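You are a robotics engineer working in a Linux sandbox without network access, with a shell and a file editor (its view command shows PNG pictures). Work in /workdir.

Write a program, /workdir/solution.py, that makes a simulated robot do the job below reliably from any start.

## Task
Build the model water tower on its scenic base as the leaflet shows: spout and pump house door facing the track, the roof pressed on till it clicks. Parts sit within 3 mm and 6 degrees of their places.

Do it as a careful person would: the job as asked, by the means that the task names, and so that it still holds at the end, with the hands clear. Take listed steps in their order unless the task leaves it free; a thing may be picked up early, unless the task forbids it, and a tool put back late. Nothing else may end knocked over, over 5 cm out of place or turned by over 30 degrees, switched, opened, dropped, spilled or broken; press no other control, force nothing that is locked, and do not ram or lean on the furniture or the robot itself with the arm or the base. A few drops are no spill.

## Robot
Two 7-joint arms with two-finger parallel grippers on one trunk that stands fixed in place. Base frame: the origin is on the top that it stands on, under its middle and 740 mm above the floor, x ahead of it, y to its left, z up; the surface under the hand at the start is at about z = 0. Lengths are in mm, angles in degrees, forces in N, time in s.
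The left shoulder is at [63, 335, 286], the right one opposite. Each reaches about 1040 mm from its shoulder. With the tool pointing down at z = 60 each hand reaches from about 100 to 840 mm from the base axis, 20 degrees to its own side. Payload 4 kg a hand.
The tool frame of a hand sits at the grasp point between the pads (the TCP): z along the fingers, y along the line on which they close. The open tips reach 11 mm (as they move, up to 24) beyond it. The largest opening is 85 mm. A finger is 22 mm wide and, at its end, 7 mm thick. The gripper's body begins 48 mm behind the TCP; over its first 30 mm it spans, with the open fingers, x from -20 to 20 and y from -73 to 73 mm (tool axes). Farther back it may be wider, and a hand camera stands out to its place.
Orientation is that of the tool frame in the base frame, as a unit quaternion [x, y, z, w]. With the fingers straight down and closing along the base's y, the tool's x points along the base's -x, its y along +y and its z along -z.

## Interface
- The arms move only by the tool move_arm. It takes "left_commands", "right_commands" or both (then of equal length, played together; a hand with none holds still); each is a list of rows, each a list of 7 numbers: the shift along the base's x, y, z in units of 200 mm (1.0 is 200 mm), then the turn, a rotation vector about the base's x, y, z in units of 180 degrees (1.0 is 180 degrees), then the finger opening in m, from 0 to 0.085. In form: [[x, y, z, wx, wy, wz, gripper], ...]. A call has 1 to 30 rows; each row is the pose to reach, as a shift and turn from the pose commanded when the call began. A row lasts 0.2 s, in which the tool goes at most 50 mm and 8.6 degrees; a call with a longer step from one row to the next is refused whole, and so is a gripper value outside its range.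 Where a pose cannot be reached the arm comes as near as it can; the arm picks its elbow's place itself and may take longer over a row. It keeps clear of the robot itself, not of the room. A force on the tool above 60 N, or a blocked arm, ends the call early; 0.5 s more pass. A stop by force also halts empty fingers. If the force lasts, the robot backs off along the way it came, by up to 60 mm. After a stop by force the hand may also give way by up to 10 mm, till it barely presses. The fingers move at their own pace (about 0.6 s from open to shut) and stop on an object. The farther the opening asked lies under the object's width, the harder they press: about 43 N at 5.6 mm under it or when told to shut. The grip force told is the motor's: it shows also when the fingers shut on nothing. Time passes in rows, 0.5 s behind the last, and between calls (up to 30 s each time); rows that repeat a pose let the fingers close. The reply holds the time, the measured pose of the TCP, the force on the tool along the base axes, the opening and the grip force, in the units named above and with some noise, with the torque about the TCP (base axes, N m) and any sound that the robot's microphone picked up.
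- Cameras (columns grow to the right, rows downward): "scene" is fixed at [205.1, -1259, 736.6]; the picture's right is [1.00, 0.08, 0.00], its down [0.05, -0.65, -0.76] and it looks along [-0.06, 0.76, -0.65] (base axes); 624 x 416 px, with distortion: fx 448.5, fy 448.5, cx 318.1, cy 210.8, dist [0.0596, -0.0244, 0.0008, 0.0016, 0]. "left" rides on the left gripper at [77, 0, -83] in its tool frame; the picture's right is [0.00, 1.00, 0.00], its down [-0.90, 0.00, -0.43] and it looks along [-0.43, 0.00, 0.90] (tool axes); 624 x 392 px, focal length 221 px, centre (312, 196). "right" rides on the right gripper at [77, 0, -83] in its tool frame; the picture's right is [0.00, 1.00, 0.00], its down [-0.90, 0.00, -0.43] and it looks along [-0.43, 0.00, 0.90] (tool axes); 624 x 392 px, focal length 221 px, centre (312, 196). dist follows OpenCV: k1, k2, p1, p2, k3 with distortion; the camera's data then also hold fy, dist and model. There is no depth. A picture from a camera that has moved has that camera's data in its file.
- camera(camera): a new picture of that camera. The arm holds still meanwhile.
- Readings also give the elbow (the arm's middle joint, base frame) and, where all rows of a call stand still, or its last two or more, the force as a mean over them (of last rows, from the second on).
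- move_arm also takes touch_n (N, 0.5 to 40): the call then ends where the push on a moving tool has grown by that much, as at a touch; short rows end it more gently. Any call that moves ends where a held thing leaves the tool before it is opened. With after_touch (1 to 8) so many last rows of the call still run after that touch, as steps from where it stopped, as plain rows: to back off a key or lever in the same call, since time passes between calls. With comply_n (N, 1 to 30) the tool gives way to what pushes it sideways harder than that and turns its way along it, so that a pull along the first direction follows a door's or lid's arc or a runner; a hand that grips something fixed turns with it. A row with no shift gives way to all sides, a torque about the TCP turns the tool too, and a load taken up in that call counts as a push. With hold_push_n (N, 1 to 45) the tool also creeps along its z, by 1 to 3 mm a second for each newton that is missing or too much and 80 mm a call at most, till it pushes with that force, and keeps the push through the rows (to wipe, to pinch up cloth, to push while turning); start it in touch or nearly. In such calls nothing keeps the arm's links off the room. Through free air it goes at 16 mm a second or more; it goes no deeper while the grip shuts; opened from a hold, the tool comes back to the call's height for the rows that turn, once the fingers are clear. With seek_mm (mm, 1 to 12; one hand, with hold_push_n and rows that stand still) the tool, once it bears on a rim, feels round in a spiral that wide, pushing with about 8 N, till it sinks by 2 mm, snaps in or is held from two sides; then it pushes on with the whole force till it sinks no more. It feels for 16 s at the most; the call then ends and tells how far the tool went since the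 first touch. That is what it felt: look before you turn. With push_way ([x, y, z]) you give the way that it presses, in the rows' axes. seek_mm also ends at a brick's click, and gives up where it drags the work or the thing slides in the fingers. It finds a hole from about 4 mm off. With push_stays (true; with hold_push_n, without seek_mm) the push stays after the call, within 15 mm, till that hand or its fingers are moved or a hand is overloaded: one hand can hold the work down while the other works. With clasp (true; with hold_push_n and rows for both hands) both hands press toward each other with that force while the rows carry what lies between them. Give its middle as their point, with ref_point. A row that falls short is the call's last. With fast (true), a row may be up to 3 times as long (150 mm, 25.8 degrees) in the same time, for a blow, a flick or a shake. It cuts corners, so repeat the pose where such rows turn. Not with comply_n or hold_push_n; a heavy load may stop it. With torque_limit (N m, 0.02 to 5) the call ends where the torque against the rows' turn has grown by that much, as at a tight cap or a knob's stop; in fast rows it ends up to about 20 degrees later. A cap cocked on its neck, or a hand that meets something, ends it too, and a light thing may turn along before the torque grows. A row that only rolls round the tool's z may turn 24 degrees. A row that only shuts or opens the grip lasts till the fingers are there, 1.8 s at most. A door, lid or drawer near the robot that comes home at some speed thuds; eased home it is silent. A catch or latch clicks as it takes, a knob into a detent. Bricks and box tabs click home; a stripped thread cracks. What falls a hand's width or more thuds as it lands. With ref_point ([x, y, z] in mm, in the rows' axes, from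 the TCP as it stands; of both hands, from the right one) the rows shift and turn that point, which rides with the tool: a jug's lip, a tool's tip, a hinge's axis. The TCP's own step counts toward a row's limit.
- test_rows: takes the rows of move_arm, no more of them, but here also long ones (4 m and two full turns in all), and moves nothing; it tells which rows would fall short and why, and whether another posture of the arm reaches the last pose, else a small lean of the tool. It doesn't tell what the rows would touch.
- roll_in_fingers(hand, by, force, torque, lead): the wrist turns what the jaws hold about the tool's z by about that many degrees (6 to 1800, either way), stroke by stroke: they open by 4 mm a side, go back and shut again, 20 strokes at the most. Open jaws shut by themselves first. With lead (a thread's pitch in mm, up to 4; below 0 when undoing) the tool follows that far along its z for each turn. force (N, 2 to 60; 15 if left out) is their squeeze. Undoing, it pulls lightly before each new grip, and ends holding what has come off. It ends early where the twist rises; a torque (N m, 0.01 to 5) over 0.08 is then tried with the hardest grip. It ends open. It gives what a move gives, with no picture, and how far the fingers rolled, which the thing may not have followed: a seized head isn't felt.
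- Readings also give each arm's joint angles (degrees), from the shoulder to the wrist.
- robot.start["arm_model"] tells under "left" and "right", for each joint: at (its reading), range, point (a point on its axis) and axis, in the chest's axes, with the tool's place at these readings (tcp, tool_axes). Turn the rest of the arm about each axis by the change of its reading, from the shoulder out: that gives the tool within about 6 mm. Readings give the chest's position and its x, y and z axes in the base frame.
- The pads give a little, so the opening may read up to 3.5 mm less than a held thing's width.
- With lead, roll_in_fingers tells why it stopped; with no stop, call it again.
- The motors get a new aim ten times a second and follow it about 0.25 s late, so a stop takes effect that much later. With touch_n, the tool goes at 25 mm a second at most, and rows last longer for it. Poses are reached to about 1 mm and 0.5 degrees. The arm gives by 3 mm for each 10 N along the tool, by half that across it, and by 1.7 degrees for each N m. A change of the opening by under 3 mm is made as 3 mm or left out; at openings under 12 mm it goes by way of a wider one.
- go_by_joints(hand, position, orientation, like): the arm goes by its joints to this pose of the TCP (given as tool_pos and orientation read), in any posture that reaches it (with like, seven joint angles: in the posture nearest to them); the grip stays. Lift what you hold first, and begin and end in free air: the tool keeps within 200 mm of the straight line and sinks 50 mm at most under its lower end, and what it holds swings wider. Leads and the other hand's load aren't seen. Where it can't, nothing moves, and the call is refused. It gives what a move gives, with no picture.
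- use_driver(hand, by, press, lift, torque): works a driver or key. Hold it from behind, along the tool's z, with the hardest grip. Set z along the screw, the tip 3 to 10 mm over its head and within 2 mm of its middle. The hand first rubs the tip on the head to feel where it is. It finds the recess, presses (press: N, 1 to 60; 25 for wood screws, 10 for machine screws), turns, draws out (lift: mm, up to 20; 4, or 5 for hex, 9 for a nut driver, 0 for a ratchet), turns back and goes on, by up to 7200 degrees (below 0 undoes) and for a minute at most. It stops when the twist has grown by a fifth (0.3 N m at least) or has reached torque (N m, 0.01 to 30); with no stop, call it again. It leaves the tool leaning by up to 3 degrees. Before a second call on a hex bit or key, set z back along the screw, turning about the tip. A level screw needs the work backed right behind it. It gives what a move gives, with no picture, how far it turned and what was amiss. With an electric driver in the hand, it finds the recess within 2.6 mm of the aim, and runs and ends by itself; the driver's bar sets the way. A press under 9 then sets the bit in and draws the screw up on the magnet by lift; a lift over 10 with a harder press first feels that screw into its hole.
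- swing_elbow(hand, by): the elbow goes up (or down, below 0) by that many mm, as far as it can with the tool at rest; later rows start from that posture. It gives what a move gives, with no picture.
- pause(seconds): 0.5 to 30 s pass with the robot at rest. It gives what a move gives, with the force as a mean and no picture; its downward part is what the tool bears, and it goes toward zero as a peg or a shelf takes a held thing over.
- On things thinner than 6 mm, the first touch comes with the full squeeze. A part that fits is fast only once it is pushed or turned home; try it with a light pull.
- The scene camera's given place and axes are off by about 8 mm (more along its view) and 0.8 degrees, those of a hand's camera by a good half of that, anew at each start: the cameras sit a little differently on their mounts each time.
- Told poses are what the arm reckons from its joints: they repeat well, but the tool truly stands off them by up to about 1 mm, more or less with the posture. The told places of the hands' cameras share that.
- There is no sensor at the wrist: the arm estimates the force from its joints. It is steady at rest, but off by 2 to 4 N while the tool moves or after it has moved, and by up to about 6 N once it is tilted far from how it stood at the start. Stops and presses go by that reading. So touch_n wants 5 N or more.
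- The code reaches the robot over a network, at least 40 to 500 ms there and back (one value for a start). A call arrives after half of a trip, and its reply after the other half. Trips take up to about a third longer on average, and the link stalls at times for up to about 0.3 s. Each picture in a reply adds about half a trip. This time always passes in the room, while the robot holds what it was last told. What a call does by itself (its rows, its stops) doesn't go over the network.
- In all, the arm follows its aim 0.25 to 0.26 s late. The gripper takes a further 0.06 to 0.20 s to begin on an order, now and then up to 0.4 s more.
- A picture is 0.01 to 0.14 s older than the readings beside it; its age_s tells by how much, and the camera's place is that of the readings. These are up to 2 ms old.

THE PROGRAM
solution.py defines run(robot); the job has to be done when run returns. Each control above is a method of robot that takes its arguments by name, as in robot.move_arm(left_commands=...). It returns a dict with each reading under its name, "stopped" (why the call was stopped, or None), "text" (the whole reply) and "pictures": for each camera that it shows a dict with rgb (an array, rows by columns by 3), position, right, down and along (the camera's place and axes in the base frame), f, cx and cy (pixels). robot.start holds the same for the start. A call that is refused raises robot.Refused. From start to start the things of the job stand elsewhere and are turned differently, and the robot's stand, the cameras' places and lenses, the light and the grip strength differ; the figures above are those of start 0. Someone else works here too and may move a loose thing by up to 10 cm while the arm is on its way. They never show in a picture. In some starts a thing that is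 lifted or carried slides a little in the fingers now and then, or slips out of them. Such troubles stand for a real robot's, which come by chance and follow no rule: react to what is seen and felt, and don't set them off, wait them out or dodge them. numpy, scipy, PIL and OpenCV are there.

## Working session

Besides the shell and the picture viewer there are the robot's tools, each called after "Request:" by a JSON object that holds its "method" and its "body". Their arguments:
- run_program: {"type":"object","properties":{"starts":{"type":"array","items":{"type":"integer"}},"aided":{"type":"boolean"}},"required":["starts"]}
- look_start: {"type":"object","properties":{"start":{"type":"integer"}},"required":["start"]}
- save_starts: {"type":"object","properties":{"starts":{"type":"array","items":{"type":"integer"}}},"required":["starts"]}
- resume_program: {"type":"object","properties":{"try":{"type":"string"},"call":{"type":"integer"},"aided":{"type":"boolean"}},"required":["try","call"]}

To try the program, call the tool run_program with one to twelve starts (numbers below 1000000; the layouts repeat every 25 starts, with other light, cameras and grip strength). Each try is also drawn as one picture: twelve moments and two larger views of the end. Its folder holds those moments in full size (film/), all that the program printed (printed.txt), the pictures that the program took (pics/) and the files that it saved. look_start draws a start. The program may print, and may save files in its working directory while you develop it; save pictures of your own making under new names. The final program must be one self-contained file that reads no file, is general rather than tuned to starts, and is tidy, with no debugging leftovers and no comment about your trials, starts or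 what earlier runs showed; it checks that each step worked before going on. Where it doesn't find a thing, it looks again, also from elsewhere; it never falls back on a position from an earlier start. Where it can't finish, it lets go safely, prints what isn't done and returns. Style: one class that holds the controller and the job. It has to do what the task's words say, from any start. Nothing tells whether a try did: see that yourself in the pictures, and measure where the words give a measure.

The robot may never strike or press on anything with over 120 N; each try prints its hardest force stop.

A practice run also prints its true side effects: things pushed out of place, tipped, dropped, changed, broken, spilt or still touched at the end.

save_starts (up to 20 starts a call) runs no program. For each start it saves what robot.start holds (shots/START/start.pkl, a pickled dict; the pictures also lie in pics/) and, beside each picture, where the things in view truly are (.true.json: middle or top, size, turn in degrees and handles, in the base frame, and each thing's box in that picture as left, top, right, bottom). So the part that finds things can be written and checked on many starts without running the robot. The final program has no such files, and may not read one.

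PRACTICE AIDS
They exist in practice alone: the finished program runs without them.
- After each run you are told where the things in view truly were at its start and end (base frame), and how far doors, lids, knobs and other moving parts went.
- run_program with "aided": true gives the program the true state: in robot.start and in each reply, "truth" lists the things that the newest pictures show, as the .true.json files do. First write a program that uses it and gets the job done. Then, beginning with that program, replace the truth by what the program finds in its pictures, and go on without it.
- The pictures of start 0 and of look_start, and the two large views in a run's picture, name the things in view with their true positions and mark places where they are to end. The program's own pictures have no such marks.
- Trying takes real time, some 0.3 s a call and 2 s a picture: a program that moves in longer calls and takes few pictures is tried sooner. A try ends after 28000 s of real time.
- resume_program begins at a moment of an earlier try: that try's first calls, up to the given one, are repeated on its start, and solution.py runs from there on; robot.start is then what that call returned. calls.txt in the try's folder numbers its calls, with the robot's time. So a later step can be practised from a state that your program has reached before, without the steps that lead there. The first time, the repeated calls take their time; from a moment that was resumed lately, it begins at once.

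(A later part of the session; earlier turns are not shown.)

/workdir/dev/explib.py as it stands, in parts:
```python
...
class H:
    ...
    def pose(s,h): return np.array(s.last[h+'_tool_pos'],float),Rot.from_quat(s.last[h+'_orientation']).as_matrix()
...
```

View /workdir/tmp/a.png

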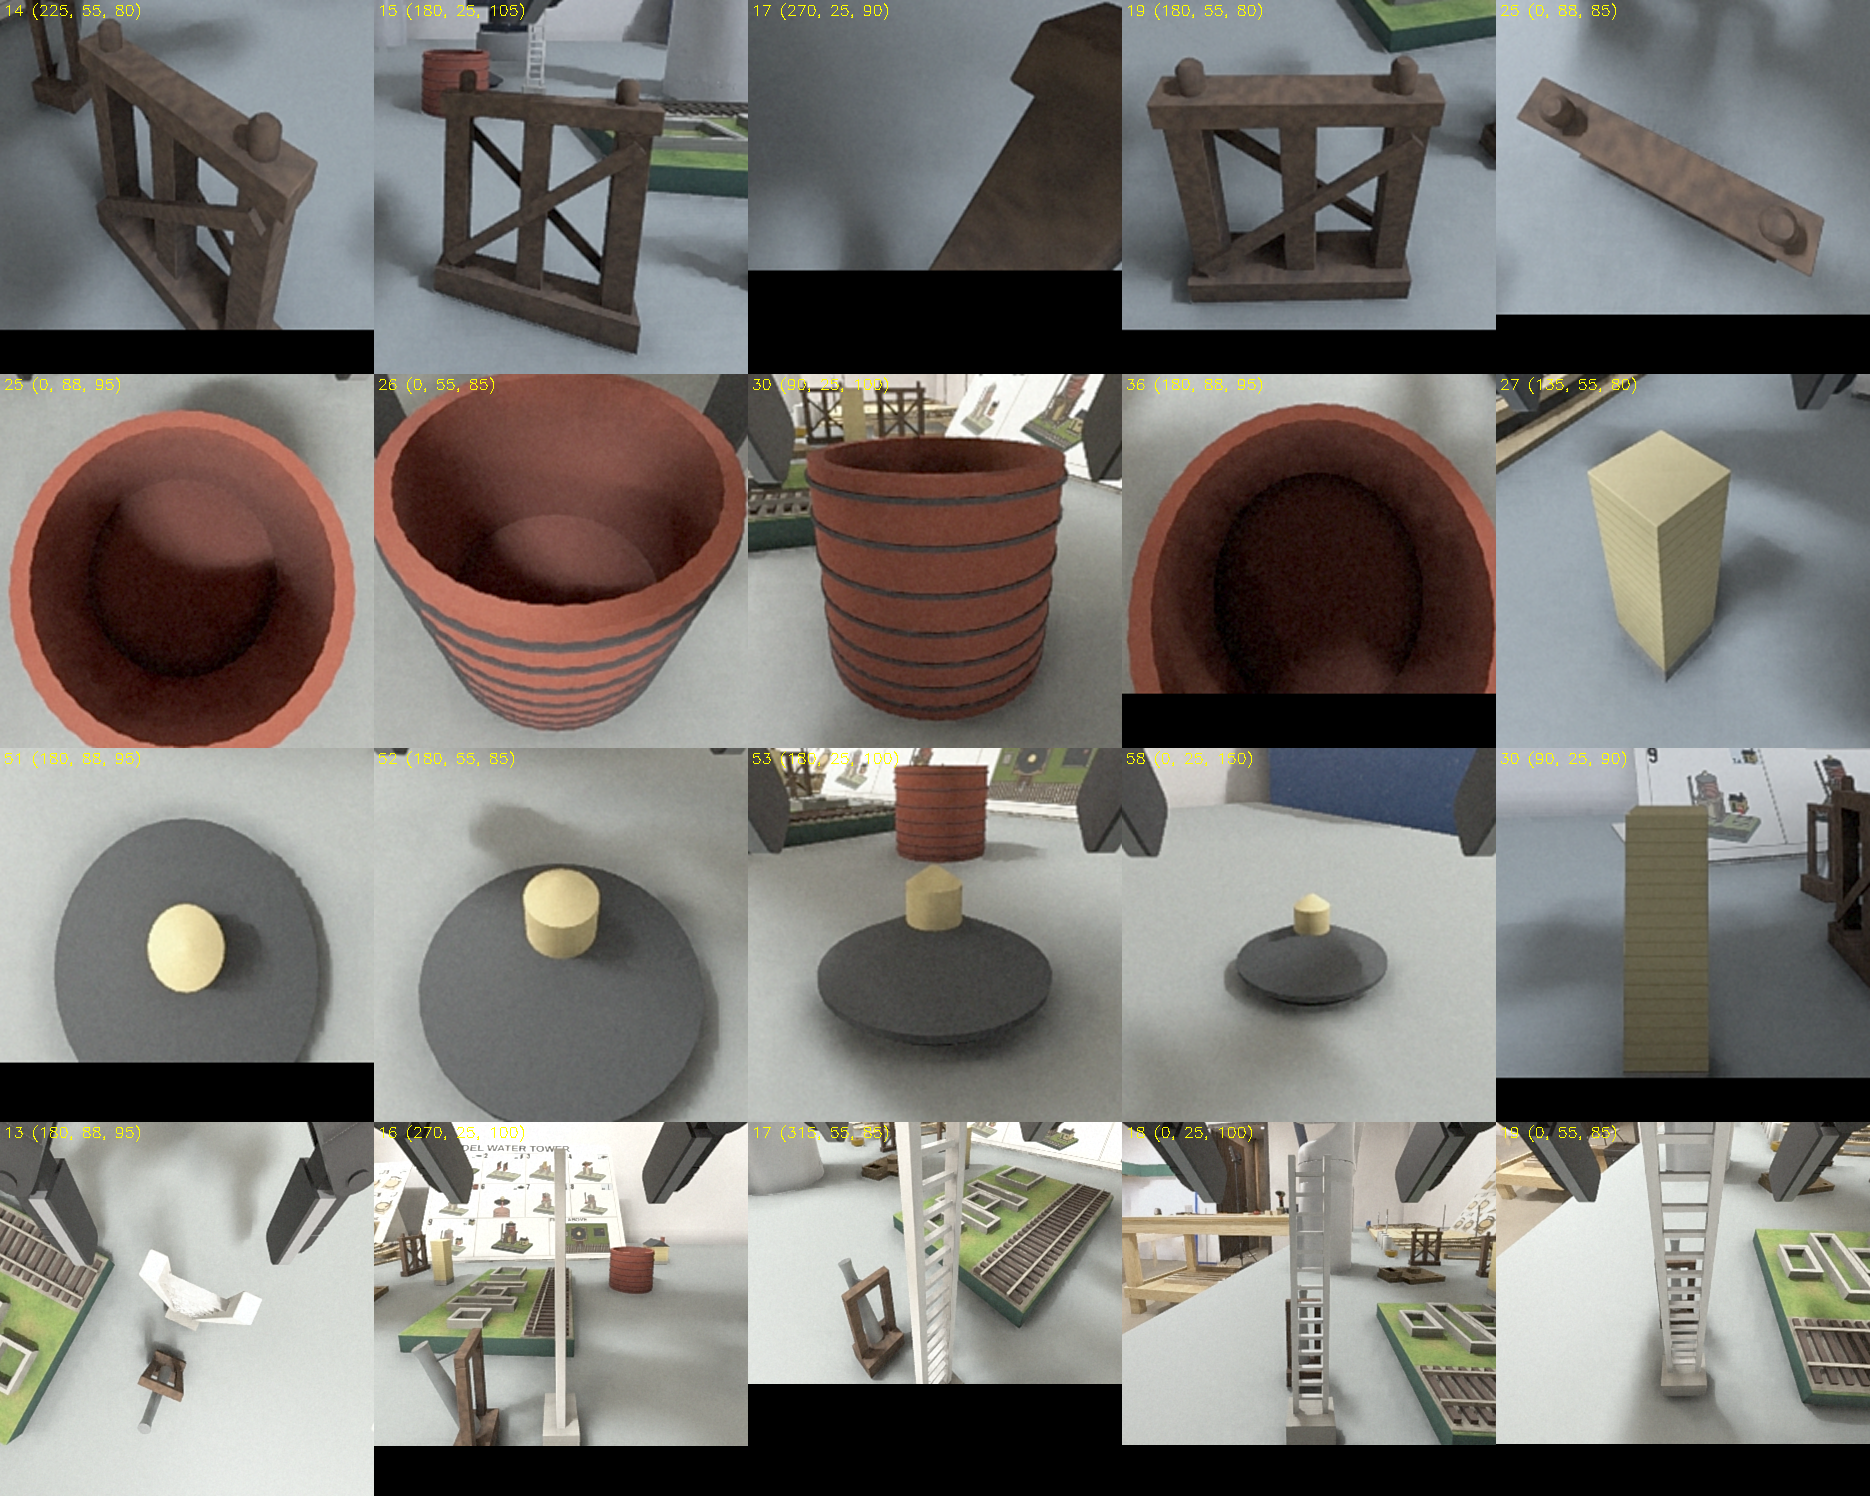

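```bash
cd /workdir; cat > dev/ba.py <<'E'
import pickle,cv2,numpy as np,sys
from scipy.spatial.transform import Rotation as Rot
from scipy.optimize import least_squares
from scipy.sparse import lil_matrix
np.set_printoptions(precision=2,suppress=True,linewidth=160)
run=sys.argv[1]
L=pickle.load(open(f'runs/{run}/log.pkl','rb'))
P=[r['pictures'][h] for t,h,r in L]
C=np.array([p['position'] for p in P]); Rs=np.array([Rot.from_matrix(np.array([p['right'],p['down'],p['along']]).T).as_matrix() for p in P])
print('cam in tool',np.mean([r['pose'][1].T@(c-r['pose'][0]) for (t,h,r),c in zip(L,C)],0),np.std([r['pose'][1].T@(c-r['pose'][0]) for (t,h,r),c in zip(L,C)],0))
print(np.mean([r['pose'][1].T@R for (t,h,r),R in zip(L,Rs)],0).round(4).tolist())
G=np.array([cv2.cvtColor(p['rgb'],cv2.COLOR_RGB2GRAY) for p in P])
mask=cv2.erode((np.percentile(G,85,axis=0)>110).astype('u1'),np.ones((9,9)))
sift=cv2.SIFT_create(contrastThreshold=.015,enable_precise_upscale=True)
F=[sift.detectAndCompute(g,mask) for g in G]
K=[(np.array([k.pt for k in f[0]])+.5-[312,196])/221.1 for f in F]
par={}
def find(a):
    while par.setdefault(a,a)!=a: a=par[a]
    return a
bf=cv2.BFMatcher()
for i in range(len(P)):
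  for j in range(i):
    if Rs[i][:,2]@Rs[j][:,2]<.3: continue
    for m,n in bf.knnMatch(F[i][1],F[j][1],k=2):
        if m.distance>.7*n.distance: continue
        a=Rs[i]@[*K[i][m.queryIdx],1]; b=Rs[j]@[*K[j][m.trainIdx],1]; a/=np.linalg.norm(a); b/=np.linalg.norm(b)
        t=np.linalg.lstsq(np.array([a,-b]).T,C[j]-C[i],rcond=None)[0]
        if t.min()<30 or t.max()>900: continue
        if np.linalg.norm(C[i]+a*t[0]-C[j]-b*t[1])<9+t.mean()*.02: par[find((i,m.queryIdx))]=find((j,m.trainIdx))
T={}
for a in list(par): T.setdefault(find(a),[]).append(a)
T=[t for t in T.values() if len(t)>=3 and len(set(i for i,k in t))==len(t)]
vi=np.array([i for t in T for i,k in t]); pi=np.array([n for n,t in enumerate(T) for _ in t]); uv=np.array([K[i][k] for t in T for i,k in t])
print(len(T),len(vi))
N=len(P)
def cams(x):
    R=Rs@Rot.from_rotvec(x[3:6],degrees=True).as_matrix(); c=C+Rs@x[:3]
    e=x[10:].reshape(-1,6)
    return c+e[:,:3],Rot.from_rotvec(e[:,3:],degrees=True).as_matrix()@R
def res(x,w):
    c,R=cams(x); u=(uv-x[7:9]/221.1)/(1+x[6]/221.1); u=u*(1+x[9]*.01*(u**2).sum(1))[:,None]
    d=np.einsum('nij,nj->ni',R[vi],np.c_[u,np.ones(len(u))]); d/=np.linalg.norm(d,axis=1)[:,None]
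    M=(np.eye(3)-d[:,:,None]*d[:,None])*w[:,None,None]
    A=np.zeros((len(T),3,3)); b=np.zeros((len(T),3)); np.add.at(A,pi,M); np.add.at(b,pi,np.einsum('nij,nj->ni',M,c[vi]))
    X=np.linalg.solve(A+1e-9*np.eye(3),b[...,None])[...,0]
    Y=np.einsum('nji,nj->ni',R[vi],X[pi]-c[vi])
    return (Y[:,:2]/Y[:,2:]-u)*221.1,X
x=np.zeros(10+6*N); w=np.ones(len(vi))
for stage,(sp,si) in enumerate(((1e-3,1e-3),(1e-3,1e-3),(1e-3,1e-3),(.5,1e-3),(.5,1e-3),(.5,1e-3),(.5,5),(.5,5),(.5,1e-3),(.5,1e-3))):
    sig=np.r_[[5]*3,[1]*3,[si]*4,np.tile([sp]*3+[sp*.2]*3,N)]
    r,X=res(x,w); e=np.linalg.norm(r,axis=1); w=1/(1+(e/max(.4,np.median(e)))**2)**2
    r,X=res(x,w)
    J=np.array([((res(x+np.eye(len(x))[k]*1e-3,w)[0]-r)*np.sqrt(w)[:,None]).ravel()/1e-3/.3 if (sig[k]>.01) else np.zeros(r.size) for k in range(len(x))]).T
    Hs=J.T@J+np.diag(1/sig**2)
    x=x-np.linalg.solve(Hs,J.T@(r*np.sqrt(w)[:,None]).ravel()/.3+x/sig**2)
    print(stage,'med',np.median(e).round(3),x[:10],'view sd',x[10:].reshape(-1,6).std(0))
print('sd',np.sqrt(np.diag(np.linalg.inv(Hs)))[:6])
c,R=cams(x); pickle.dump((c,R,x[:6]),open(f'runs/{run}/cams.pkl','wb'))
E
for r in 006_start0 007_start13 007_start12; do python3 dev/ba.py $r; done
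```

```text
cam in tool [ 76.9   -0.07 -82.84] [0.52 0.59 0.3 ]
[[-0.0012, -0.9026, -0.4306], [1.0, -0.0009, -0.0009], [0.0004, -0.4306, 0.9026]]
474 1773
0 med 3.645 [-1.15 -0.47  0.88 -0.32  0.42  0.02  0.    0.    0.    0.  ] view sd [0. 0. 0. 0. 0. 0.]
1 med 2.024 [-0.34 -1.24  6.26 -0.24  0.19  0.13  0.    0.    0.    0.  ] view sd [0. 0. 0. 0. 0. 0.]
2 med 0.86 [-0.09 -1.34  7.66 -0.21  0.17  0.12  0.    0.    0.    0.  ] view sd [0. 0. 0. 0. 0. 0.]
3 med 0.548 [ 0.13 -1.09  8.13 -0.16  0.12  0.12  0.    0.    0.    0.  ] view sd [0.12 0.1  0.09 0.02 0.01 0.02]
4 med 0.375 [ 0.19 -0.98  8.25 -0.15  0.11  0.12  0.    0.    0.    0.  ] view sd [0.13 0.11 0.11 0.02 0.02 0.02]
5 med 0.327 [ 0.22 -0.89  8.28 -0.15  0.1   0.11  0.    0.    0.    0.  ] view sd [0.15 0.12 0.12 0.02 0.02 0.02]
6 med 0.277 [ 0.2  -0.81  8.04 -0.19  0.09  0.11  0.36 -0.09  0.07 -0.01] view sd [0.15 0.13 0.13 0.02 0.02 0.02]
7 med 0.249 [ 0.19 -0.79  7.99 -0.2   0.08  0.11  0.48 -0.14  0.1  -0.02] view sd [0.16 0.13 0.13 0.02 0.02 0.02]
8 med 0.249 [ 0.2  -0.79  8.03 -0.21  0.08  0.11 -0.    0.    0.    0.  ] view sd [0.17 0.13 0.14 0.02 0.02 0.02]
9 med 0.275 [ 0.24 -0.85  8.27 -0.19  0.09  0.11  0.    0.    0.    0.  ] view sd [0.16 0.13 0.14 0.02 0.02 0.02]
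sd [0.14 0.25 0.25 0.04 0.05 0.04]
cam in tool [ 77.89   0.01 -81.18] [0.81 0.63 0.45]
[[-0.0004, -0.9027, -0.4303], [1.0, -0.0003, -0.0002], [0.0, -0.4303, 0.9027]]
412 1539
0 med 5.607 [-3.77  0.31 -3.06 -0.04  0.42 -0.02  0.    0.    0.    0.  ] view sd [0. 0. 0. 0. 0. 0.]
1 med 1.576 [-2.87  2.47 -7.34  0.03 -0.15  0.09  0.    0.    0.    0.  ] view sd [0. 0. 0. 0. 0. 0.]
2 med 0.673 [-2.65  3.16 -8.56  0.05 -0.29  0.13  0.    0.    0.    0.  ] view sd [0. 0. 0. 0. 0. 0.]
3 med 0.494 [-2.56  3.32 -8.92  0.05 -0.34  0.15  0.    0.    0.    0.  ] view sd [0.1  0.11 0.09 0.02 0.02 0.02]
4 med 0.279 [-2.52  3.35 -9.02  0.06 -0.36  0.15  0.    0.    0.    0.  ] view sd [0.11 0.11 0.1  0.02 0.02 0.02]
5 med 0.238 [-2.5   3.35 -9.07  0.06 -0.37  0.16  0.    0.    0.    0.  ] view sd [0.11 0.12 0.1  0.02 0.02 0.03]
6 med 0.225 [-2.42  3.32 -9.11  0.14 -0.38  0.16 -0.17  0.11 -0.25 -0.06] view sd [0.12 0.12 0.11 0.02 0.03 0.02]
7 med 0.201 [-2.39  3.34 -9.18  0.16 -0.39  0.16 -0.25  0.14 -0.3  -0.08] view sd [0.12 0.12 0.11 0.02 0.03 0.02]
8 med 0.184 [-2.39  3.35 -9.23  0.16 -0.39  0.16  0.    0.    0.    0.  ] view sd [0.13 0.12 0.11 0.02 0.03 0.03]
9 med 0.245 [-2.45  3.35 -9.29  0.1  -0.4   0.17  0.    0.    0.    0.  ] view sd [0.12 0.12 0.1  0.02 0.03 0.03]
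sd [0.12 0.3  0.26 0.04 0.04 0.03]
cam in tool [ 76.88  -0.03 -82.86] [0.39 0.44 0.3 ]
[[0.0005, -0.9027, -0.4303], [1.0, 0.0004, 0.0004], [-0.0002, -0.4303, 0.9027]]
73 245
0 med 2.376 [-0.52 -1.84 -2.36  0.19  0.09 -0.04  0.    0.    0.    0.  ] view sd [0. 0. 0. 0. 0. 0.]
1 med 0.824 [-0.91 -1.88 -2.59  0.19  0.1  -0.01  0.    0.    0.    0.  ] view sd [0. 0. 0. 0. 0. 0.]
2 med 0.639 [-0.94 -1.85 -2.76  0.17  0.1  -0.02  0.    0.    0.    0.  ] view sd [0. 0. 0. 0. 0. 0.]
3 med 0.506 [-1.03 -1.73 -2.83  0.21  0.1  -0.01  0.    0.    0.    0.  ] view sd [0.06 0.06 0.09 0.01 0.02 0.01]
4 med 0.276 [-1.01 -1.74 -2.9   0.19  0.1  -0.01  0.    0.    0.    0.  ] view sd [0.08 0.07 0.1  0.01 0.02 0.01]
5 med 0.182 [-0.96 -1.76 -2.93  0.17  0.1  -0.01  0.    0.    0.    0.  ] view sd [0.09 0.07 0.11 0.02 0.02 0.01]
6 med 0.143 [-1.   -1.76 -3.05  0.23  0.09  0.01 -0.07 -0.07 -0.28 -0.08] view sd [0.09 0.07 0.11 0.02 0.02 0.02]
7 med 0.133 [-1.   -1.76 -3.11  0.23  0.09  0.01 -0.07 -0.08 -0.31 -0.1 ] view sd [0.09 0.08 0.11 0.02 0.02 0.02]
8 med 0.128 [-1.   -1.76 -3.12  0.23  0.09  0.01  0.    0.    0.    0.  ] view sd [0.09 0.08 0.11 0.02 0.02 0.02]
9 med 0.216 [-1.   -1.77 -3.07  0.17  0.1   0.    0.    0.    0.    0.  ] view sd [0.1  0.08 0.1  0.02 0.02 0.01]
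sd [0.28 0.58 0.51 0.07 0.08 0.07]
```

```bash
cd /workdir; cat > dev/v0.py <<'E'
import numpy as np, cv2, pickle
from scipy.spatial import ConvexHull
from scipy.spatial.transform import Rotation as Rot
np.set_printoptions(precision=2,suppress=True,linewidth=160)
def rz(a): c,s=np.cos(np.radians(a)),np.sin(np.radians(a)); return np.array([[c,-s,0],[s,c,0],[0,0,1]])
def box(m,x,y,z0,z1,cx=0,cy=0): return m,np.array([[cx+i*x/2,cy+j*y/2,z] for i in(-1,1) for j in(-1,1) for z in(z0,z1)])
def lathe(m,prof,cx=0,cy=0,n=24):
    a=np.arange(n)*2*np.pi/n; k=1+(np.pi/n)**2/3
    return m,np.array([[cx+k*r*np.cos(t),cy+k*r*np.sin(t),z] for r,z in prof for t in (a if r>0 else a[:1])])
def rod(m,p,q,r,n=12):
    p,q=np.array(p,float),np.array(q,float); d=(q-p)/np.linalg.norm(q-p); u=np.array([1.,0,0]); v=np.cross(d,u)
    a=(np.arange(n)+.5)*2*np.pi/n; k=r/np.cos(np.pi/n) if n==4 else r
    return m,np.array([e+k*(u*np.cos(t)+v*np.sin(t)) for e in(p,q) for t in a])
def socket(m,x,y,w,c,z0,z1,cx,cy):
    out=[]
    for sx,sy in((1,0),(-1,0),(0,1),(0,-1)):
        P=[]
        for e in(-1,1):
            for o,z in((0,z0),(0,z1-c),(c,z1),(w,z1),(w,z0)):
                P.append([cx+(sx or e)*(x/2+o),cy+(sy or e)*(y/2+o),z])
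        out.append((m,np.array(P)))
    return out
class Model:
    def __init__(s,solids,step=1.5):
        s.V=np.vstack([v for m,v in solids]); s.planes=[]; s.mat=[m for m,v in solids]; S=[]; o=0
        for m,v in solids:
            h=ConvexHull(v); eq=h.equations
            s.planes.append(eq[np.unique(eq.round(4),axis=0,return_index=True)[1]])
            for a,nb in enumerate(h.neighbors):
                for k,b in enumerate(nb):
                    c=eq[a,:3]@eq[b,:3]
                    if b<a or c>.9995: continue
                    i,j=np.delete(h.simplices[a],k); n=max(1,int(round(np.linalg.norm(v[i]-v[j])/step)))
                    for t in (np.arange(n)+.5)/n: S.append([i+o,j+o,t,c<.8,*eq[a,:3],*eq[b,:3]])
            o+=len(v)
        S=np.array(S); s.i,s.j=S[:,0].astype(int),S[:,1].astype(int); s.t=S[:,2:3]; s.sharp=S[:,3]>0; s.n1,s.n2=S[:,4:7],S[:,7:10]
        s.P=s.pts(s.V); s.T=s.V[s.j]-s.V[s.i]; s.T/=np.linalg.norm(s.T,axis=1)[:,None]
    def pts(s,V): return V[s.i]*(1-s.t)+V[s.j]*s.t
    def cast(s,eye,D):
        best=np.full(len(D),np.inf); who=np.full(len(D),-1); N=np.zeros((len(D),3))
        for k,E in enumerate(s.planes):
            den=D@E[:,:3].T; den[np.abs(den)<1e-9]=1e-9; t=-(E[:,:3]@eye+E[:,3])/den
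            tin=np.where(den<0,t,-np.inf); f=tin.argmax(1); t0=tin.max(1); t1=np.where(den>0,t,np.inf).min(1)
            hit=(t0<t1)&(t0<best)&(t0>0); best[hit]=t0[hit]; who[hit]=k; N[hit]=E[f[hit],:3]
        return best,who,N
    def visible(s,eye):
        D=s.P-eye; a=(D*s.n1).sum(1)<0; b=(D*s.n2).sum(1)<0
        k=np.flatnonzero((a!=b)|(a&b&s.sharp)); D=D[k]; L=np.linalg.norm(D,axis=1)
        side=np.cross(D,s.T[k]); side*=.15/np.linalg.norm(side,axis=1)[:,None]
        t1,w1,N1=s.cast(eye,D+side); t2,w2,N2=s.cast(eye,D-side)
        mat=np.array(s.mat+['']); near=np.minimum(t1,t2)
        with np.errstate(invalid='ignore'):
            ok=(np.abs(near-1)*L<1.5)&((mat[w1]!=mat[w2])|((N1*N2).sum(1)<.8))
        return k[ok]
class View:
    def __init__(s,rgb,c,R,mask=None):
        s.rgb,s.c,s.R=rgb,c,R; im=cv2.GaussianBlur(rgb.astype('f4'),(0,0),.6)
        s.gx=cv2.Scharr(im,-1,1,0)/32; s.gy=cv2.Scharr(im,-1,0,1)/32; s.mask=mask
    def proj(s,X):
        Y=(X-s.c)@s.R; return Y[...,:2]/np.maximum(Y[...,2:],1)*221.1+[311.5,195.5]
def match(v,uv,n,sig):
    st=np.arange(-np.ceil(2.5*sig)-1,np.ceil(2.5*sig)+1.1,.5)
    Q=(uv[:,None]+st[None,:,None]*n[:,None]).astype('f4')
    gx=cv2.remap(v.gx,Q[...,0],Q[...,1],cv2.INTER_CUBIC); gy=cv2.remap(v.gy,Q[...,0],Q[...,1],cv2.INTER_CUBIC)
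    g=np.linalg.norm(gx*n[:,None,:1]+gy*n[:,None,1:],axis=2); al=g**2/((gx**2+gy**2).sum(2)+1e-6)
    a,b,c=g[:,:-2],g[:,1:-1],g[:,2:]; pk=(b>a)&(b>=c); off=st[1:-1]+.25*(a-c)/np.minimum(a-2*b+c,-1e-6)*pk
    w=pk*b**2/(b**2+8**2)*al[:,1:-1]**4*np.exp(-off**2/2/sig**2)
    W=w.sum(1); return (w*off).sum(1)/(W+1e-9),W/(W+.15)
def load(run):
    L=pickle.load(open(f'runs/{run}/log.pkl','rb')); c,R,_=pickle.load(open(f'runs/{run}/cams.pkl','rb'))
    G=np.array([cv2.cvtColor(r['pictures'][h]['rgb'],cv2.COLOR_RGB2GRAY) for t,h,r in L])
    mask=cv2.erode((np.percentile(G,85,axis=0)>110).astype('u1'),np.ones((7,7)),borderValue=0)
    return L,[View(r['pictures'][h]['rgb'],c[i],R[i],mask) for i,(t,h,r) in enumerate(L)]
def fitshape(build,par,free,views,pose,sigs=(3,2,2,1.5,1.5,1,1,1,.7,.7,.7)):
    par=dict(par); pose=np.array(pose,float); p0=dict(par)
    for sig in sigs:
        M=Model(build(**par)); dP=[(M.pts(np.vstack([v for m,v in build(**{**par,k:par[k]+.01})]))-M.P)/.01 for k in free]
        Rm=rz(pose[3]); H=np.diag([1e-3]*4+[1.]*len(free)); g=np.r_[np.zeros(4),[p0[k]-par[k] for k in free]]; ws=[];rs=[]
        for v in views:
            k=M.visible(Rm.T@(v.c-pose[:3])); X=M.P[k]@Rm.T+pose[:3]; uv=v.proj(X)
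            ok=(uv>2).all(1)&(uv<[621,389]).all(1); ok[ok]=v.mask[uv[ok,1].astype(int),uv[ok,0].astype(int)]>0
            k,X,uv=k[ok],X[ok],uv[ok]
            if len(k)<5: continue
            t=v.proj(X+.1*M.T[k]@Rm.T)-uv; n=np.c_[-t[:,1],t[:,0]]/np.linalg.norm(t,axis=1)[:,None]
            r,w=match(v,uv,n,sig)
            dX=[np.tile(e,(len(k),1)) for e in np.eye(3)]+[np.cross([0,0,np.pi/180],X-pose[:3])]+[d[k]@Rm.T for d in dP]
            J=np.array([((v.proj(X+d*.01)-uv)*n).sum(1)/.01 for d in dX]).T
            H+=J.T@(J*w[:,None]); g+=J.T@(w*r); ws.append(w); rs.append(r)
        d=np.linalg.solve(H,g); pose+=d[:4]
        for k,e in zip(free,d[4:]): par[k]+=e
    w=np.concatenate(ws); r=np.concatenate(rs)
    print(build.__name__,'pose',pose,'w',w.mean().round(2),'rms',np.sqrt((w*r*r).sum()/w.sum()).round(2),{k:round(float(par[k]),2) for k in free})
    return Model(build(**par)),pose
def overlay(M,pose,v,size=620):
    Rm=rz(pose[3]); k=M.visible(Rm.T@(v.c-pose[:3])); uv=v.proj(M.P[k]@Rm.T+pose[:3])
    c=(uv.min(0)+uv.max(0))/2; sc=size/((uv.max(0)-uv.min(0)).max()+12)
    A=np.array([[-sc,0,size/2+c[0]*sc],[0,-sc,size/2+c[1]*sc]])
    im=cv2.warpAffine(v.rgb[:,:,::-1],A,(size,size),flags=cv2.INTER_CUBIC); im=(255*(im/255.)**.7).astype('u1')
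    for p in uv@A[:,:2].T+A[:,2]: cv2.circle(im,(int(p[0]*16),int(p[1]*16)),18,(255,0,255),-1,cv2.LINE_AA,4)
    return im
def sheet(ims,n=3,f='tmp/a.png'):
    ims=list(ims)
    while len(ims)%n: ims.append(ims[0]*0)
    cv2.imwrite(f,np.vstack([np.hstack(ims[k:k+n]) for k in range(0,len(ims),n)]))
E
cat > tmp/rect.py <<'E'
exec(open('dev/v0.py').read())
def rect(v,pose,o,U,V,ru,rv,s):
    u,w=np.meshgrid(np.arange(*ru,s),np.arange(rv[1],rv[0],-s))
    X=(np.array(o)+u[...,None]*np.array(U)+w[...,None]*np.array(V))@rz(pose[3]).T+pose[:3]
    Q=v.proj(X).astype('f4'); im=cv2.remap(v.rgb[:,:,::-1],Q[...,0],Q[...,1],cv2.INTER_CUBIC); im=(255*(im/255.)**.7).astype('u1')
    for a in range(int(np.ceil(ru[0]/10))*10,ru[1],10):
        for b in range(int(np.ceil(rv[0]/10))*10,rv[1],10): cv2.drawMarker(im,(int((a-ru[0])/s),int((rv[1]-b)/s)),(255,0,255),0,7)
        cv2.putText(im,str(a),(int((a-ru[0])/s),12),0,.4,(255,0,0))
    for b in range(int(np.ceil(rv[0]/10))*10,rv[1],10): cv2.putText(im,str(b),(0,int((rv[1]-b)/s)),0,.4,(255,0,0))
    return im
L,V=load('006_start0'); L3,V3=load('007_start13'); L2,V2=load('007_start12')
a=rect(V[3],[232,-561,0,8],[0,0,21],[1,0,0],[0,1,0],(-100,100),(-65,65),.2)
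b=rect(V3[15],[427,411,0,-145],[-4,0,0],[0,1,0],[0,0,1],(-32,32),(-3,75),.12)
c=rect(V[18],[94,-635,0,-79],[2,0,0],[0,1,0],[0,0,1],(-25,25),(-5,125),.2)
d=rect(V2[28],[344,-534,0,64],[5,0,0],[0,1,0],[0,0,1],(-20,20),(-5,60),.1)
e=rect(V3[52],[308,628,0,180],[0,0,8],[1,0,0],[0,1,0],(-35,35),(-45,46),.14)
f=rect(V2[18],[87,-779,0,99],[0,-15,0],[1,0,0],[0,0,1],(-27,27),(-5,60),.1)
r1=np.hstack([x[:650] for x in (a,b,c)]); r2=np.hstack([x[:650] for x in (d,e,f)])
r2=cv2.copyMakeBorder(r2,0,0,0,r1.shape[1]-r2.shape[1],0)
cv2.imwrite('tmp/a.png',np.vstack([r1,r2]))
E
python3 tmp/rect.py
```

```text
(no output)
```

View /workdir/tmp/a.png

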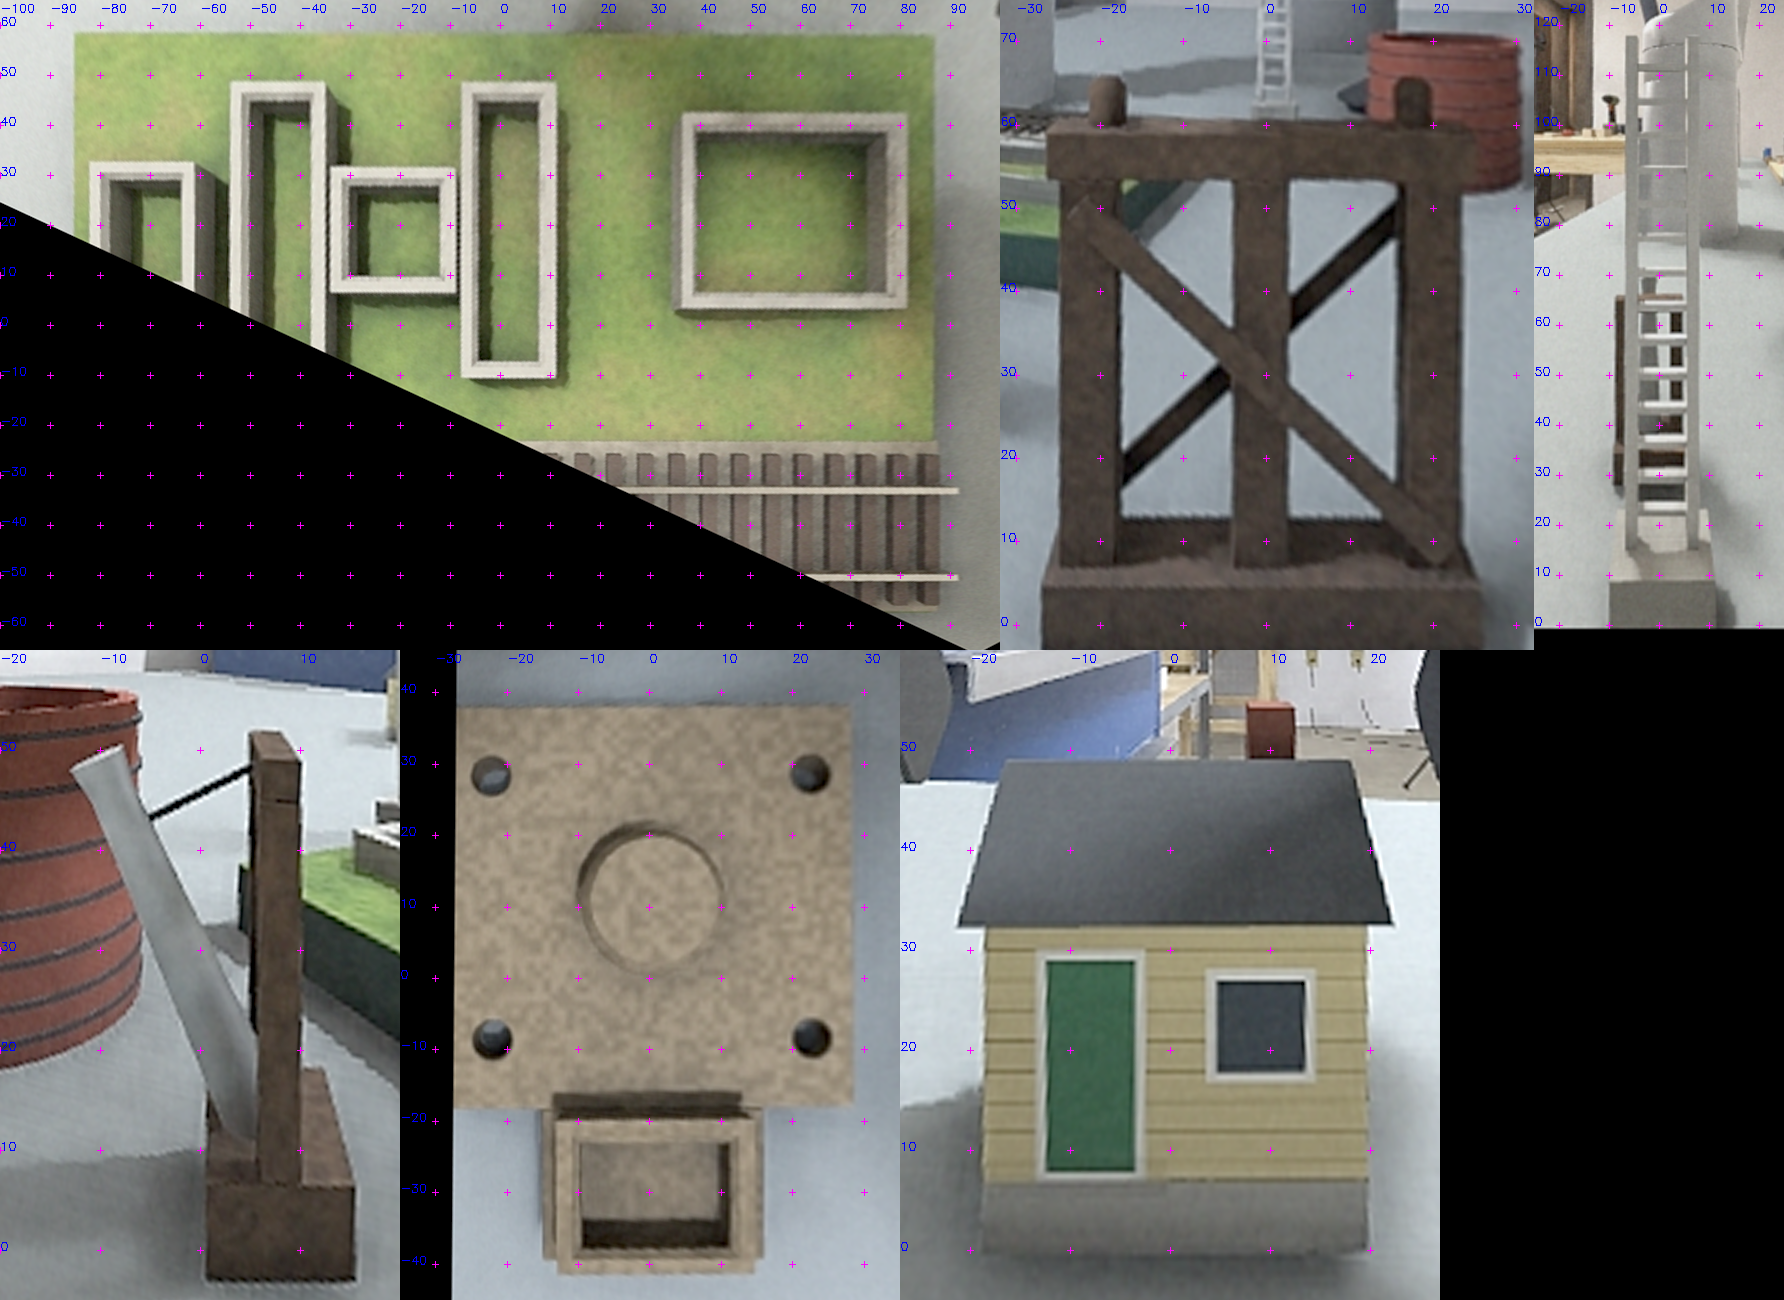

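```bash
cd /workdir; cat > dev/shapes.py <<'E'
exec(open('dev/v0.py').read())
def base(L=184,W=124,h=14,top=21,w=3,c=1,xb1=-45,xb2=1.5,xm=-22,y0=19,bx=13,by=53,mx=19,xl=-72,lx=15,ly=21,xh=58,yh=23,hx=39,hy=33,ty=-42,tw=34,rg=17.5,rt=19,sw=30,st=16.5):
    S=[box('side',L,W,0,h-.5),box('grass',L,W,h-.5,h),box('ballast',L,tw,h,h+1,0,ty)]
    S+=[box('rail',L,1,h+1,rt,0,ty+s*rg/2) for s in(-1,1)]
    for x,y,a,b in((xb1,y0,bx,by),(xb2,y0,bx,by),(xm,y0,mx,mx),(xl,y0,lx,ly),(xh,yh,hx,hy)): S+=socket('stone',a,b,w,c,h,top,x,y)
    return S
def bent(sx=12,sy=52,sz=8,cx=8,cy=52,c0=55,c1=62,px=7,py=7,pp=20.5,gy=18.5,gr=2.2,g1=66.5,g2=68,by=21.5,b0=10,b1=52,br=1.5,bx=4):
    S=[box('w',sx,sy,0,sz),box('w',cx,cy,c0,c1)]+[box('w',px,py,sz,c0,0,k*pp) for k in(-1,0,1)]
    S+=[lathe('w',[(gr,c1),(gr,g1),(gr*.5,g2)],0,k*gy,12) for k in(-1,1)]
    for k in(-1,1):
        m,v=rod('w',[0,-k*by,b0],[0,k*by,b1],br,4); v[:,0]=k*bx+np.sign(v[:,0])*.5; S.append((m,v))
    return S
def housing(a=18,z=7,h=62): return [box('s',a,a,0,z),box('y',a,a,z,h)]
def ladder(fx=14,fy=20,fz=10,rx=3,ry=2.5,yy=6,h=118,r0=18,dr=7,ux=2,uz=1.4):
    return [box('s',fx,fy,0,fz)]+[box('w',rx,ry,fz,h,0,k*yy) for k in(-1,1)]+[box('w',ux,2*yy,r0+k*dr-uz/2,r0+k*dr+uz/2) for k in range(15)]
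def spout(fx=20,fy=14,fz=9,px=3,py=4,pp=8,yo=0,t0=46,h=50,y0=-1,z0=9,y1=-18,z1=48,r=2.7):
    return [box('w',fx,fy,0,fz),box('w',2*pp+px,py,t0,h,0,yo)]+[box('w',px,py,fz,t0,k*pp,yo) for k in(-1,1)]+[rod('p',[0,y0,z0],[0,y1,z1],r)]
def platform(a=58,b=58,t=8,tx=32,ty=22,hx=23,hy=19,hr=2.7,br=10,bh=14,bc=1,sx=21,sy=15,w=3,c=1,st=15,ys=-40):
    S=[box('w',a,b,0,t),box('w',tx,ty,0,t,0,-b/2-ty/2),lathe('w',[(br,t),(br,bh-bc),(br-bc,bh)])]+socket('w',sx,sy,w,c,t,st,0,ys)
    return S+[lathe('h',[(hr,t-1),(hr,t+.03)],i*hx,j*hy,16) for i in(-1,1) for j in(-1,1)]
def house(a=38,b=32,z=7,e=33,ra=42,rb=36,rz_=46,cx=12,cy=7,cw=5,h=52,dx=-8,dw=9,d0=8,d1=29,wx=9,ww=9,w0=18,w1=27):
    return [box('s',a,b,0,z),box('y',a,b,z,e),('r',np.array([[i*ra/2,y,zz] for i in(-1,1) for y,zz in((-rb/2,e),(0,rz_),(rb/2,e))])),box('c',cw,cw,e+1,h,cx,cy),box('d',dw,.6,d0,d1,dx,-b/2),box('g',ww,.6,w0,w1,wx,-b/2)]
def tank(r=27,ri=24,h=50,hr=27.5,h0=4,dh=6,ddh=.3,hw=1.2):
    return [lathe('r',[(r,0),(r,h)],n=48),lathe('i',[(ri,h-1),(ri,h+.03)],n=48)]
def roof(r=28.5,z0=6,z1=7.5,ap=20,kr=6.5,k1=28,h=32,pr=23.5):
    return [lathe('r',[(r,z0),(r,z1),(0,ap)],n=48),lathe('y',[(kr,12),(kr,k1),(0,h)]),lathe('r',[(pr,0),(pr,z0)],n=48)]
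import inspect
def go(f,run,name,pose,fixed=(),show=(),sel=None,**kw):
    L,V=load(run); par={k:p.default for k,p in inspect.signature(f).parameters.items()}; par.update(kw)
    vs=[v for i,((t,h,r),v) in enumerate(zip(L,V)) if t[0]==name and (sel is None or i in sel)]
    _,pose=fitshape(f,par,[],vs,pose,(4,3,3,2,2))
    M,pose=fitshape(f,par,[k for k in par if k not in fixed],vs,pose)
    return [overlay(M,pose,V[i],470) for i in show]
E
cat > tmp/f1.py <<'E'
exec(open('dev/shapes.py').read())
I=go(base,'006_start0','scenic base',[232,-561,0,8],('sw','st'),(1,))
I+=go(bent,'007_start13','timber bent',[427,411,0,-145],(),(19,),range(13,26))
I+=go(bent,'007_start13','timber bent',[340,460,0,-127],(),(),range(13))
I+=go(housing,'007_start13','pipe housing',[464,480,0,33],(),())
I+=go(ladder,'006_start0','tower ladder',[94,-635,0,-79],(),(18,))
I+=go(spout,'007_start12','water spout',[344-7*np.sin(np.radians(64)),-534+7*np.cos(np.radians(64)),0,64],(),(22,))
I+=go(platform,'007_start13','tank platform',[308,617,0,180],(),(46,))
I+=go(house,'007_start12','pump house',[87,-779,0,99],(),(17,))
I+=go(tank,'006_start0','water tank',[309,-691,0,0],('hr','h0','dh','ddh','hw'),(30,))
I+=go(roof,'006_start0','tank roof',[216,-814,0,0],(),(53,))
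sheet(I,4)
E
time python3 tmp/f1.py
```

```text
base pose [ 232.36 -560.59    0.39    7.87] w 0.81 rms 1.0 {}
base pose [ 232.25 -559.57    0.1     7.84] w 0.67 rms 0.57 {'L': 184.18, 'W': 123.83, 'h': 13.91, 'top': 20.81, 'w': 3.28, 'c': 0.66, 'xb1': -45.18, 'xb2': 0.93, 'xm': -22.14, 'y0': 18.09, 'bx': 12.48, 'by': 52.51, 'mx': 18.46, 'xl': -72.25, 'lx': 14.59, 'ly': 20.16, 'xh': 58.14, 'yh': 22.09, 'hx': 38.54, 'hy': 32.5, 'ty': -43.29, 'tw': 36.2, 'rg': 17.66, 'rt': 18.96}
bent pose [ 426.76  411.95   -2.07 -144.67] w 0.73 rms 1.08 {}
bent pose [ 426.76  411.98   -1.75 -144.77] w 0.64 rms 0.49 {'sx': 11.87, 'sy': 51.83, 'sz': 8.14, 'cx': 7.85, 'cy': 51.61, 'c0': 55.17, 'c1': 60.83, 'px': 6.81, 'py': 6.64, 'pp': 20.93, 'gy': 18.91, 'gr': 2.41, 'g1': 65.58, 'g2': 67.01, 'by': 21.93, 'b0': 11.04, 'b1': 52.12, 'br': 1.87, 'bx': 4.29}
bent pose [ 339.94  460.26   -2.09 -126.95] w 0.72 rms 1.01 {}
bent pose [ 339.93  460.29   -1.74 -126.93] w 0.63 rms 0.49 {'sx': 11.93, 'sy': 52.0, 'sz': 7.91, 'cx': 7.89, 'cy': 51.76, 'c0': 55.16, 'c1': 60.78, 'px': 6.8, 'py': 6.7, 'pp': 20.95, 'gy': 18.98, 'gr': 2.37, 'g1': 65.66, 'g2': 66.94, 'by': 22.06, 'b0': 10.95, 'b1': 52.02, 'br': 1.87, 'bx': 4.33}
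housing pose [463.91 481.    -2.86  32.66] w 0.79 rms 0.72 {}
housing pose [463.91 481.01  -1.76  32.67] w 0.75 rms 0.45 {'a': 17.87, 'z': 7.09, 'h': 60.67}
ladder pose [  94.02 -634.3     0.49  -77.04] w 0.72 rms 1.2 {}
ladder pose [  94.05 -633.96    0.75  -77.63] w 0.56 rms 0.6 {'fx': 14.27, 'fy': 20.36, 'fz': 12.7, 'rx': 3.6, 'ry': 2.38, 'yy': 6.35, 'h': 117.43, 'r0': 17.71, 'dr': 7.02, 'ux': 1.46, 'uz': 2.39}
spout pose [ 337.14 -530.28   -0.07   63.09] w 0.77 rms 1.02 {}
spout pose [ 337.1  -530.27    0.76   62.82] w 0.65 rms 0.6 {'fx': 19.92, 'fy': 14.24, 'fz': 9.1, 'px': 3.8, 'py': 3.97, 'pp': 8.02, 'yo': 0.03, 't0': 45.12, 'h': 48.87, 'y0': -0.99, 'z0': 8.58, 'y1': -18.47, 'z1': 47.46, 'r': 2.94}
platform pose [307.75 617.47  -2.71 180.32] w 0.78 rms 0.81 {}
platform pose [307.71 617.63  -2.51 180.34] w 0.7 rms 0.4 {'a': 57.69, 'b': 57.47, 't': 7.69, 'tx': 31.71, 'ty': 22.05, 'hx': 22.95, 'hy': 18.95, 'hr': 2.89, 'br': 9.94, 'bh': 14.66, 'bc': 1.49, 'sx': 20.46, 'sy': 14.5, 'w': 3.11, 'c': 1.06, 'st': 14.88, 'ys': -39.79}
house pose [  86.69 -778.41    0.52   99.  ] w 0.79 rms 0.9 {}
house pose [  86.7  -778.31    0.71   99.17] w 0.69 rms 0.56 {'a': 37.87, 'b': 32.07, 'z': 7.11, 'e': 33.02, 'ra': 42.01, 'rb': 36.18, 'rz_': 45.21, 'cx': 12.1, 'cy': 7.11, 'cw': 5.89, 'h': 50.9, 'dx': -9.05, 'dw': 9.63, 'd0': 8.03, 'd1': 29.64, 'wx': 8.1, 'ww': 10.65, 'w0': 17.08, 'w1': 27.78}
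tank pose [ 308.59 -689.6     0.01   -0.72] w 0.81 rms 0.93 {}
tank pose [ 308.64 -689.6    -0.84    0.23] w 0.65 rms 0.63 {'r': 27.17, 'ri': 23.98, 'h': 50.76}
roof pose [ 216.31 -812.64    0.07   -1.11] w 0.8 rms 0.89 {}
roof pose [ 216.35 -812.67    0.32   -1.91] w 0.7 rms 0.6 {'r': 28.72, 'z0': 7.42, 'z1': 7.26, 'ap': 20.0, 'kr': 6.66, 'k1': 27.49, 'h': 32.58, 'pr': 22.85}
real	0m31.217s
user	0m39.670s
sys	0m0.696s
```

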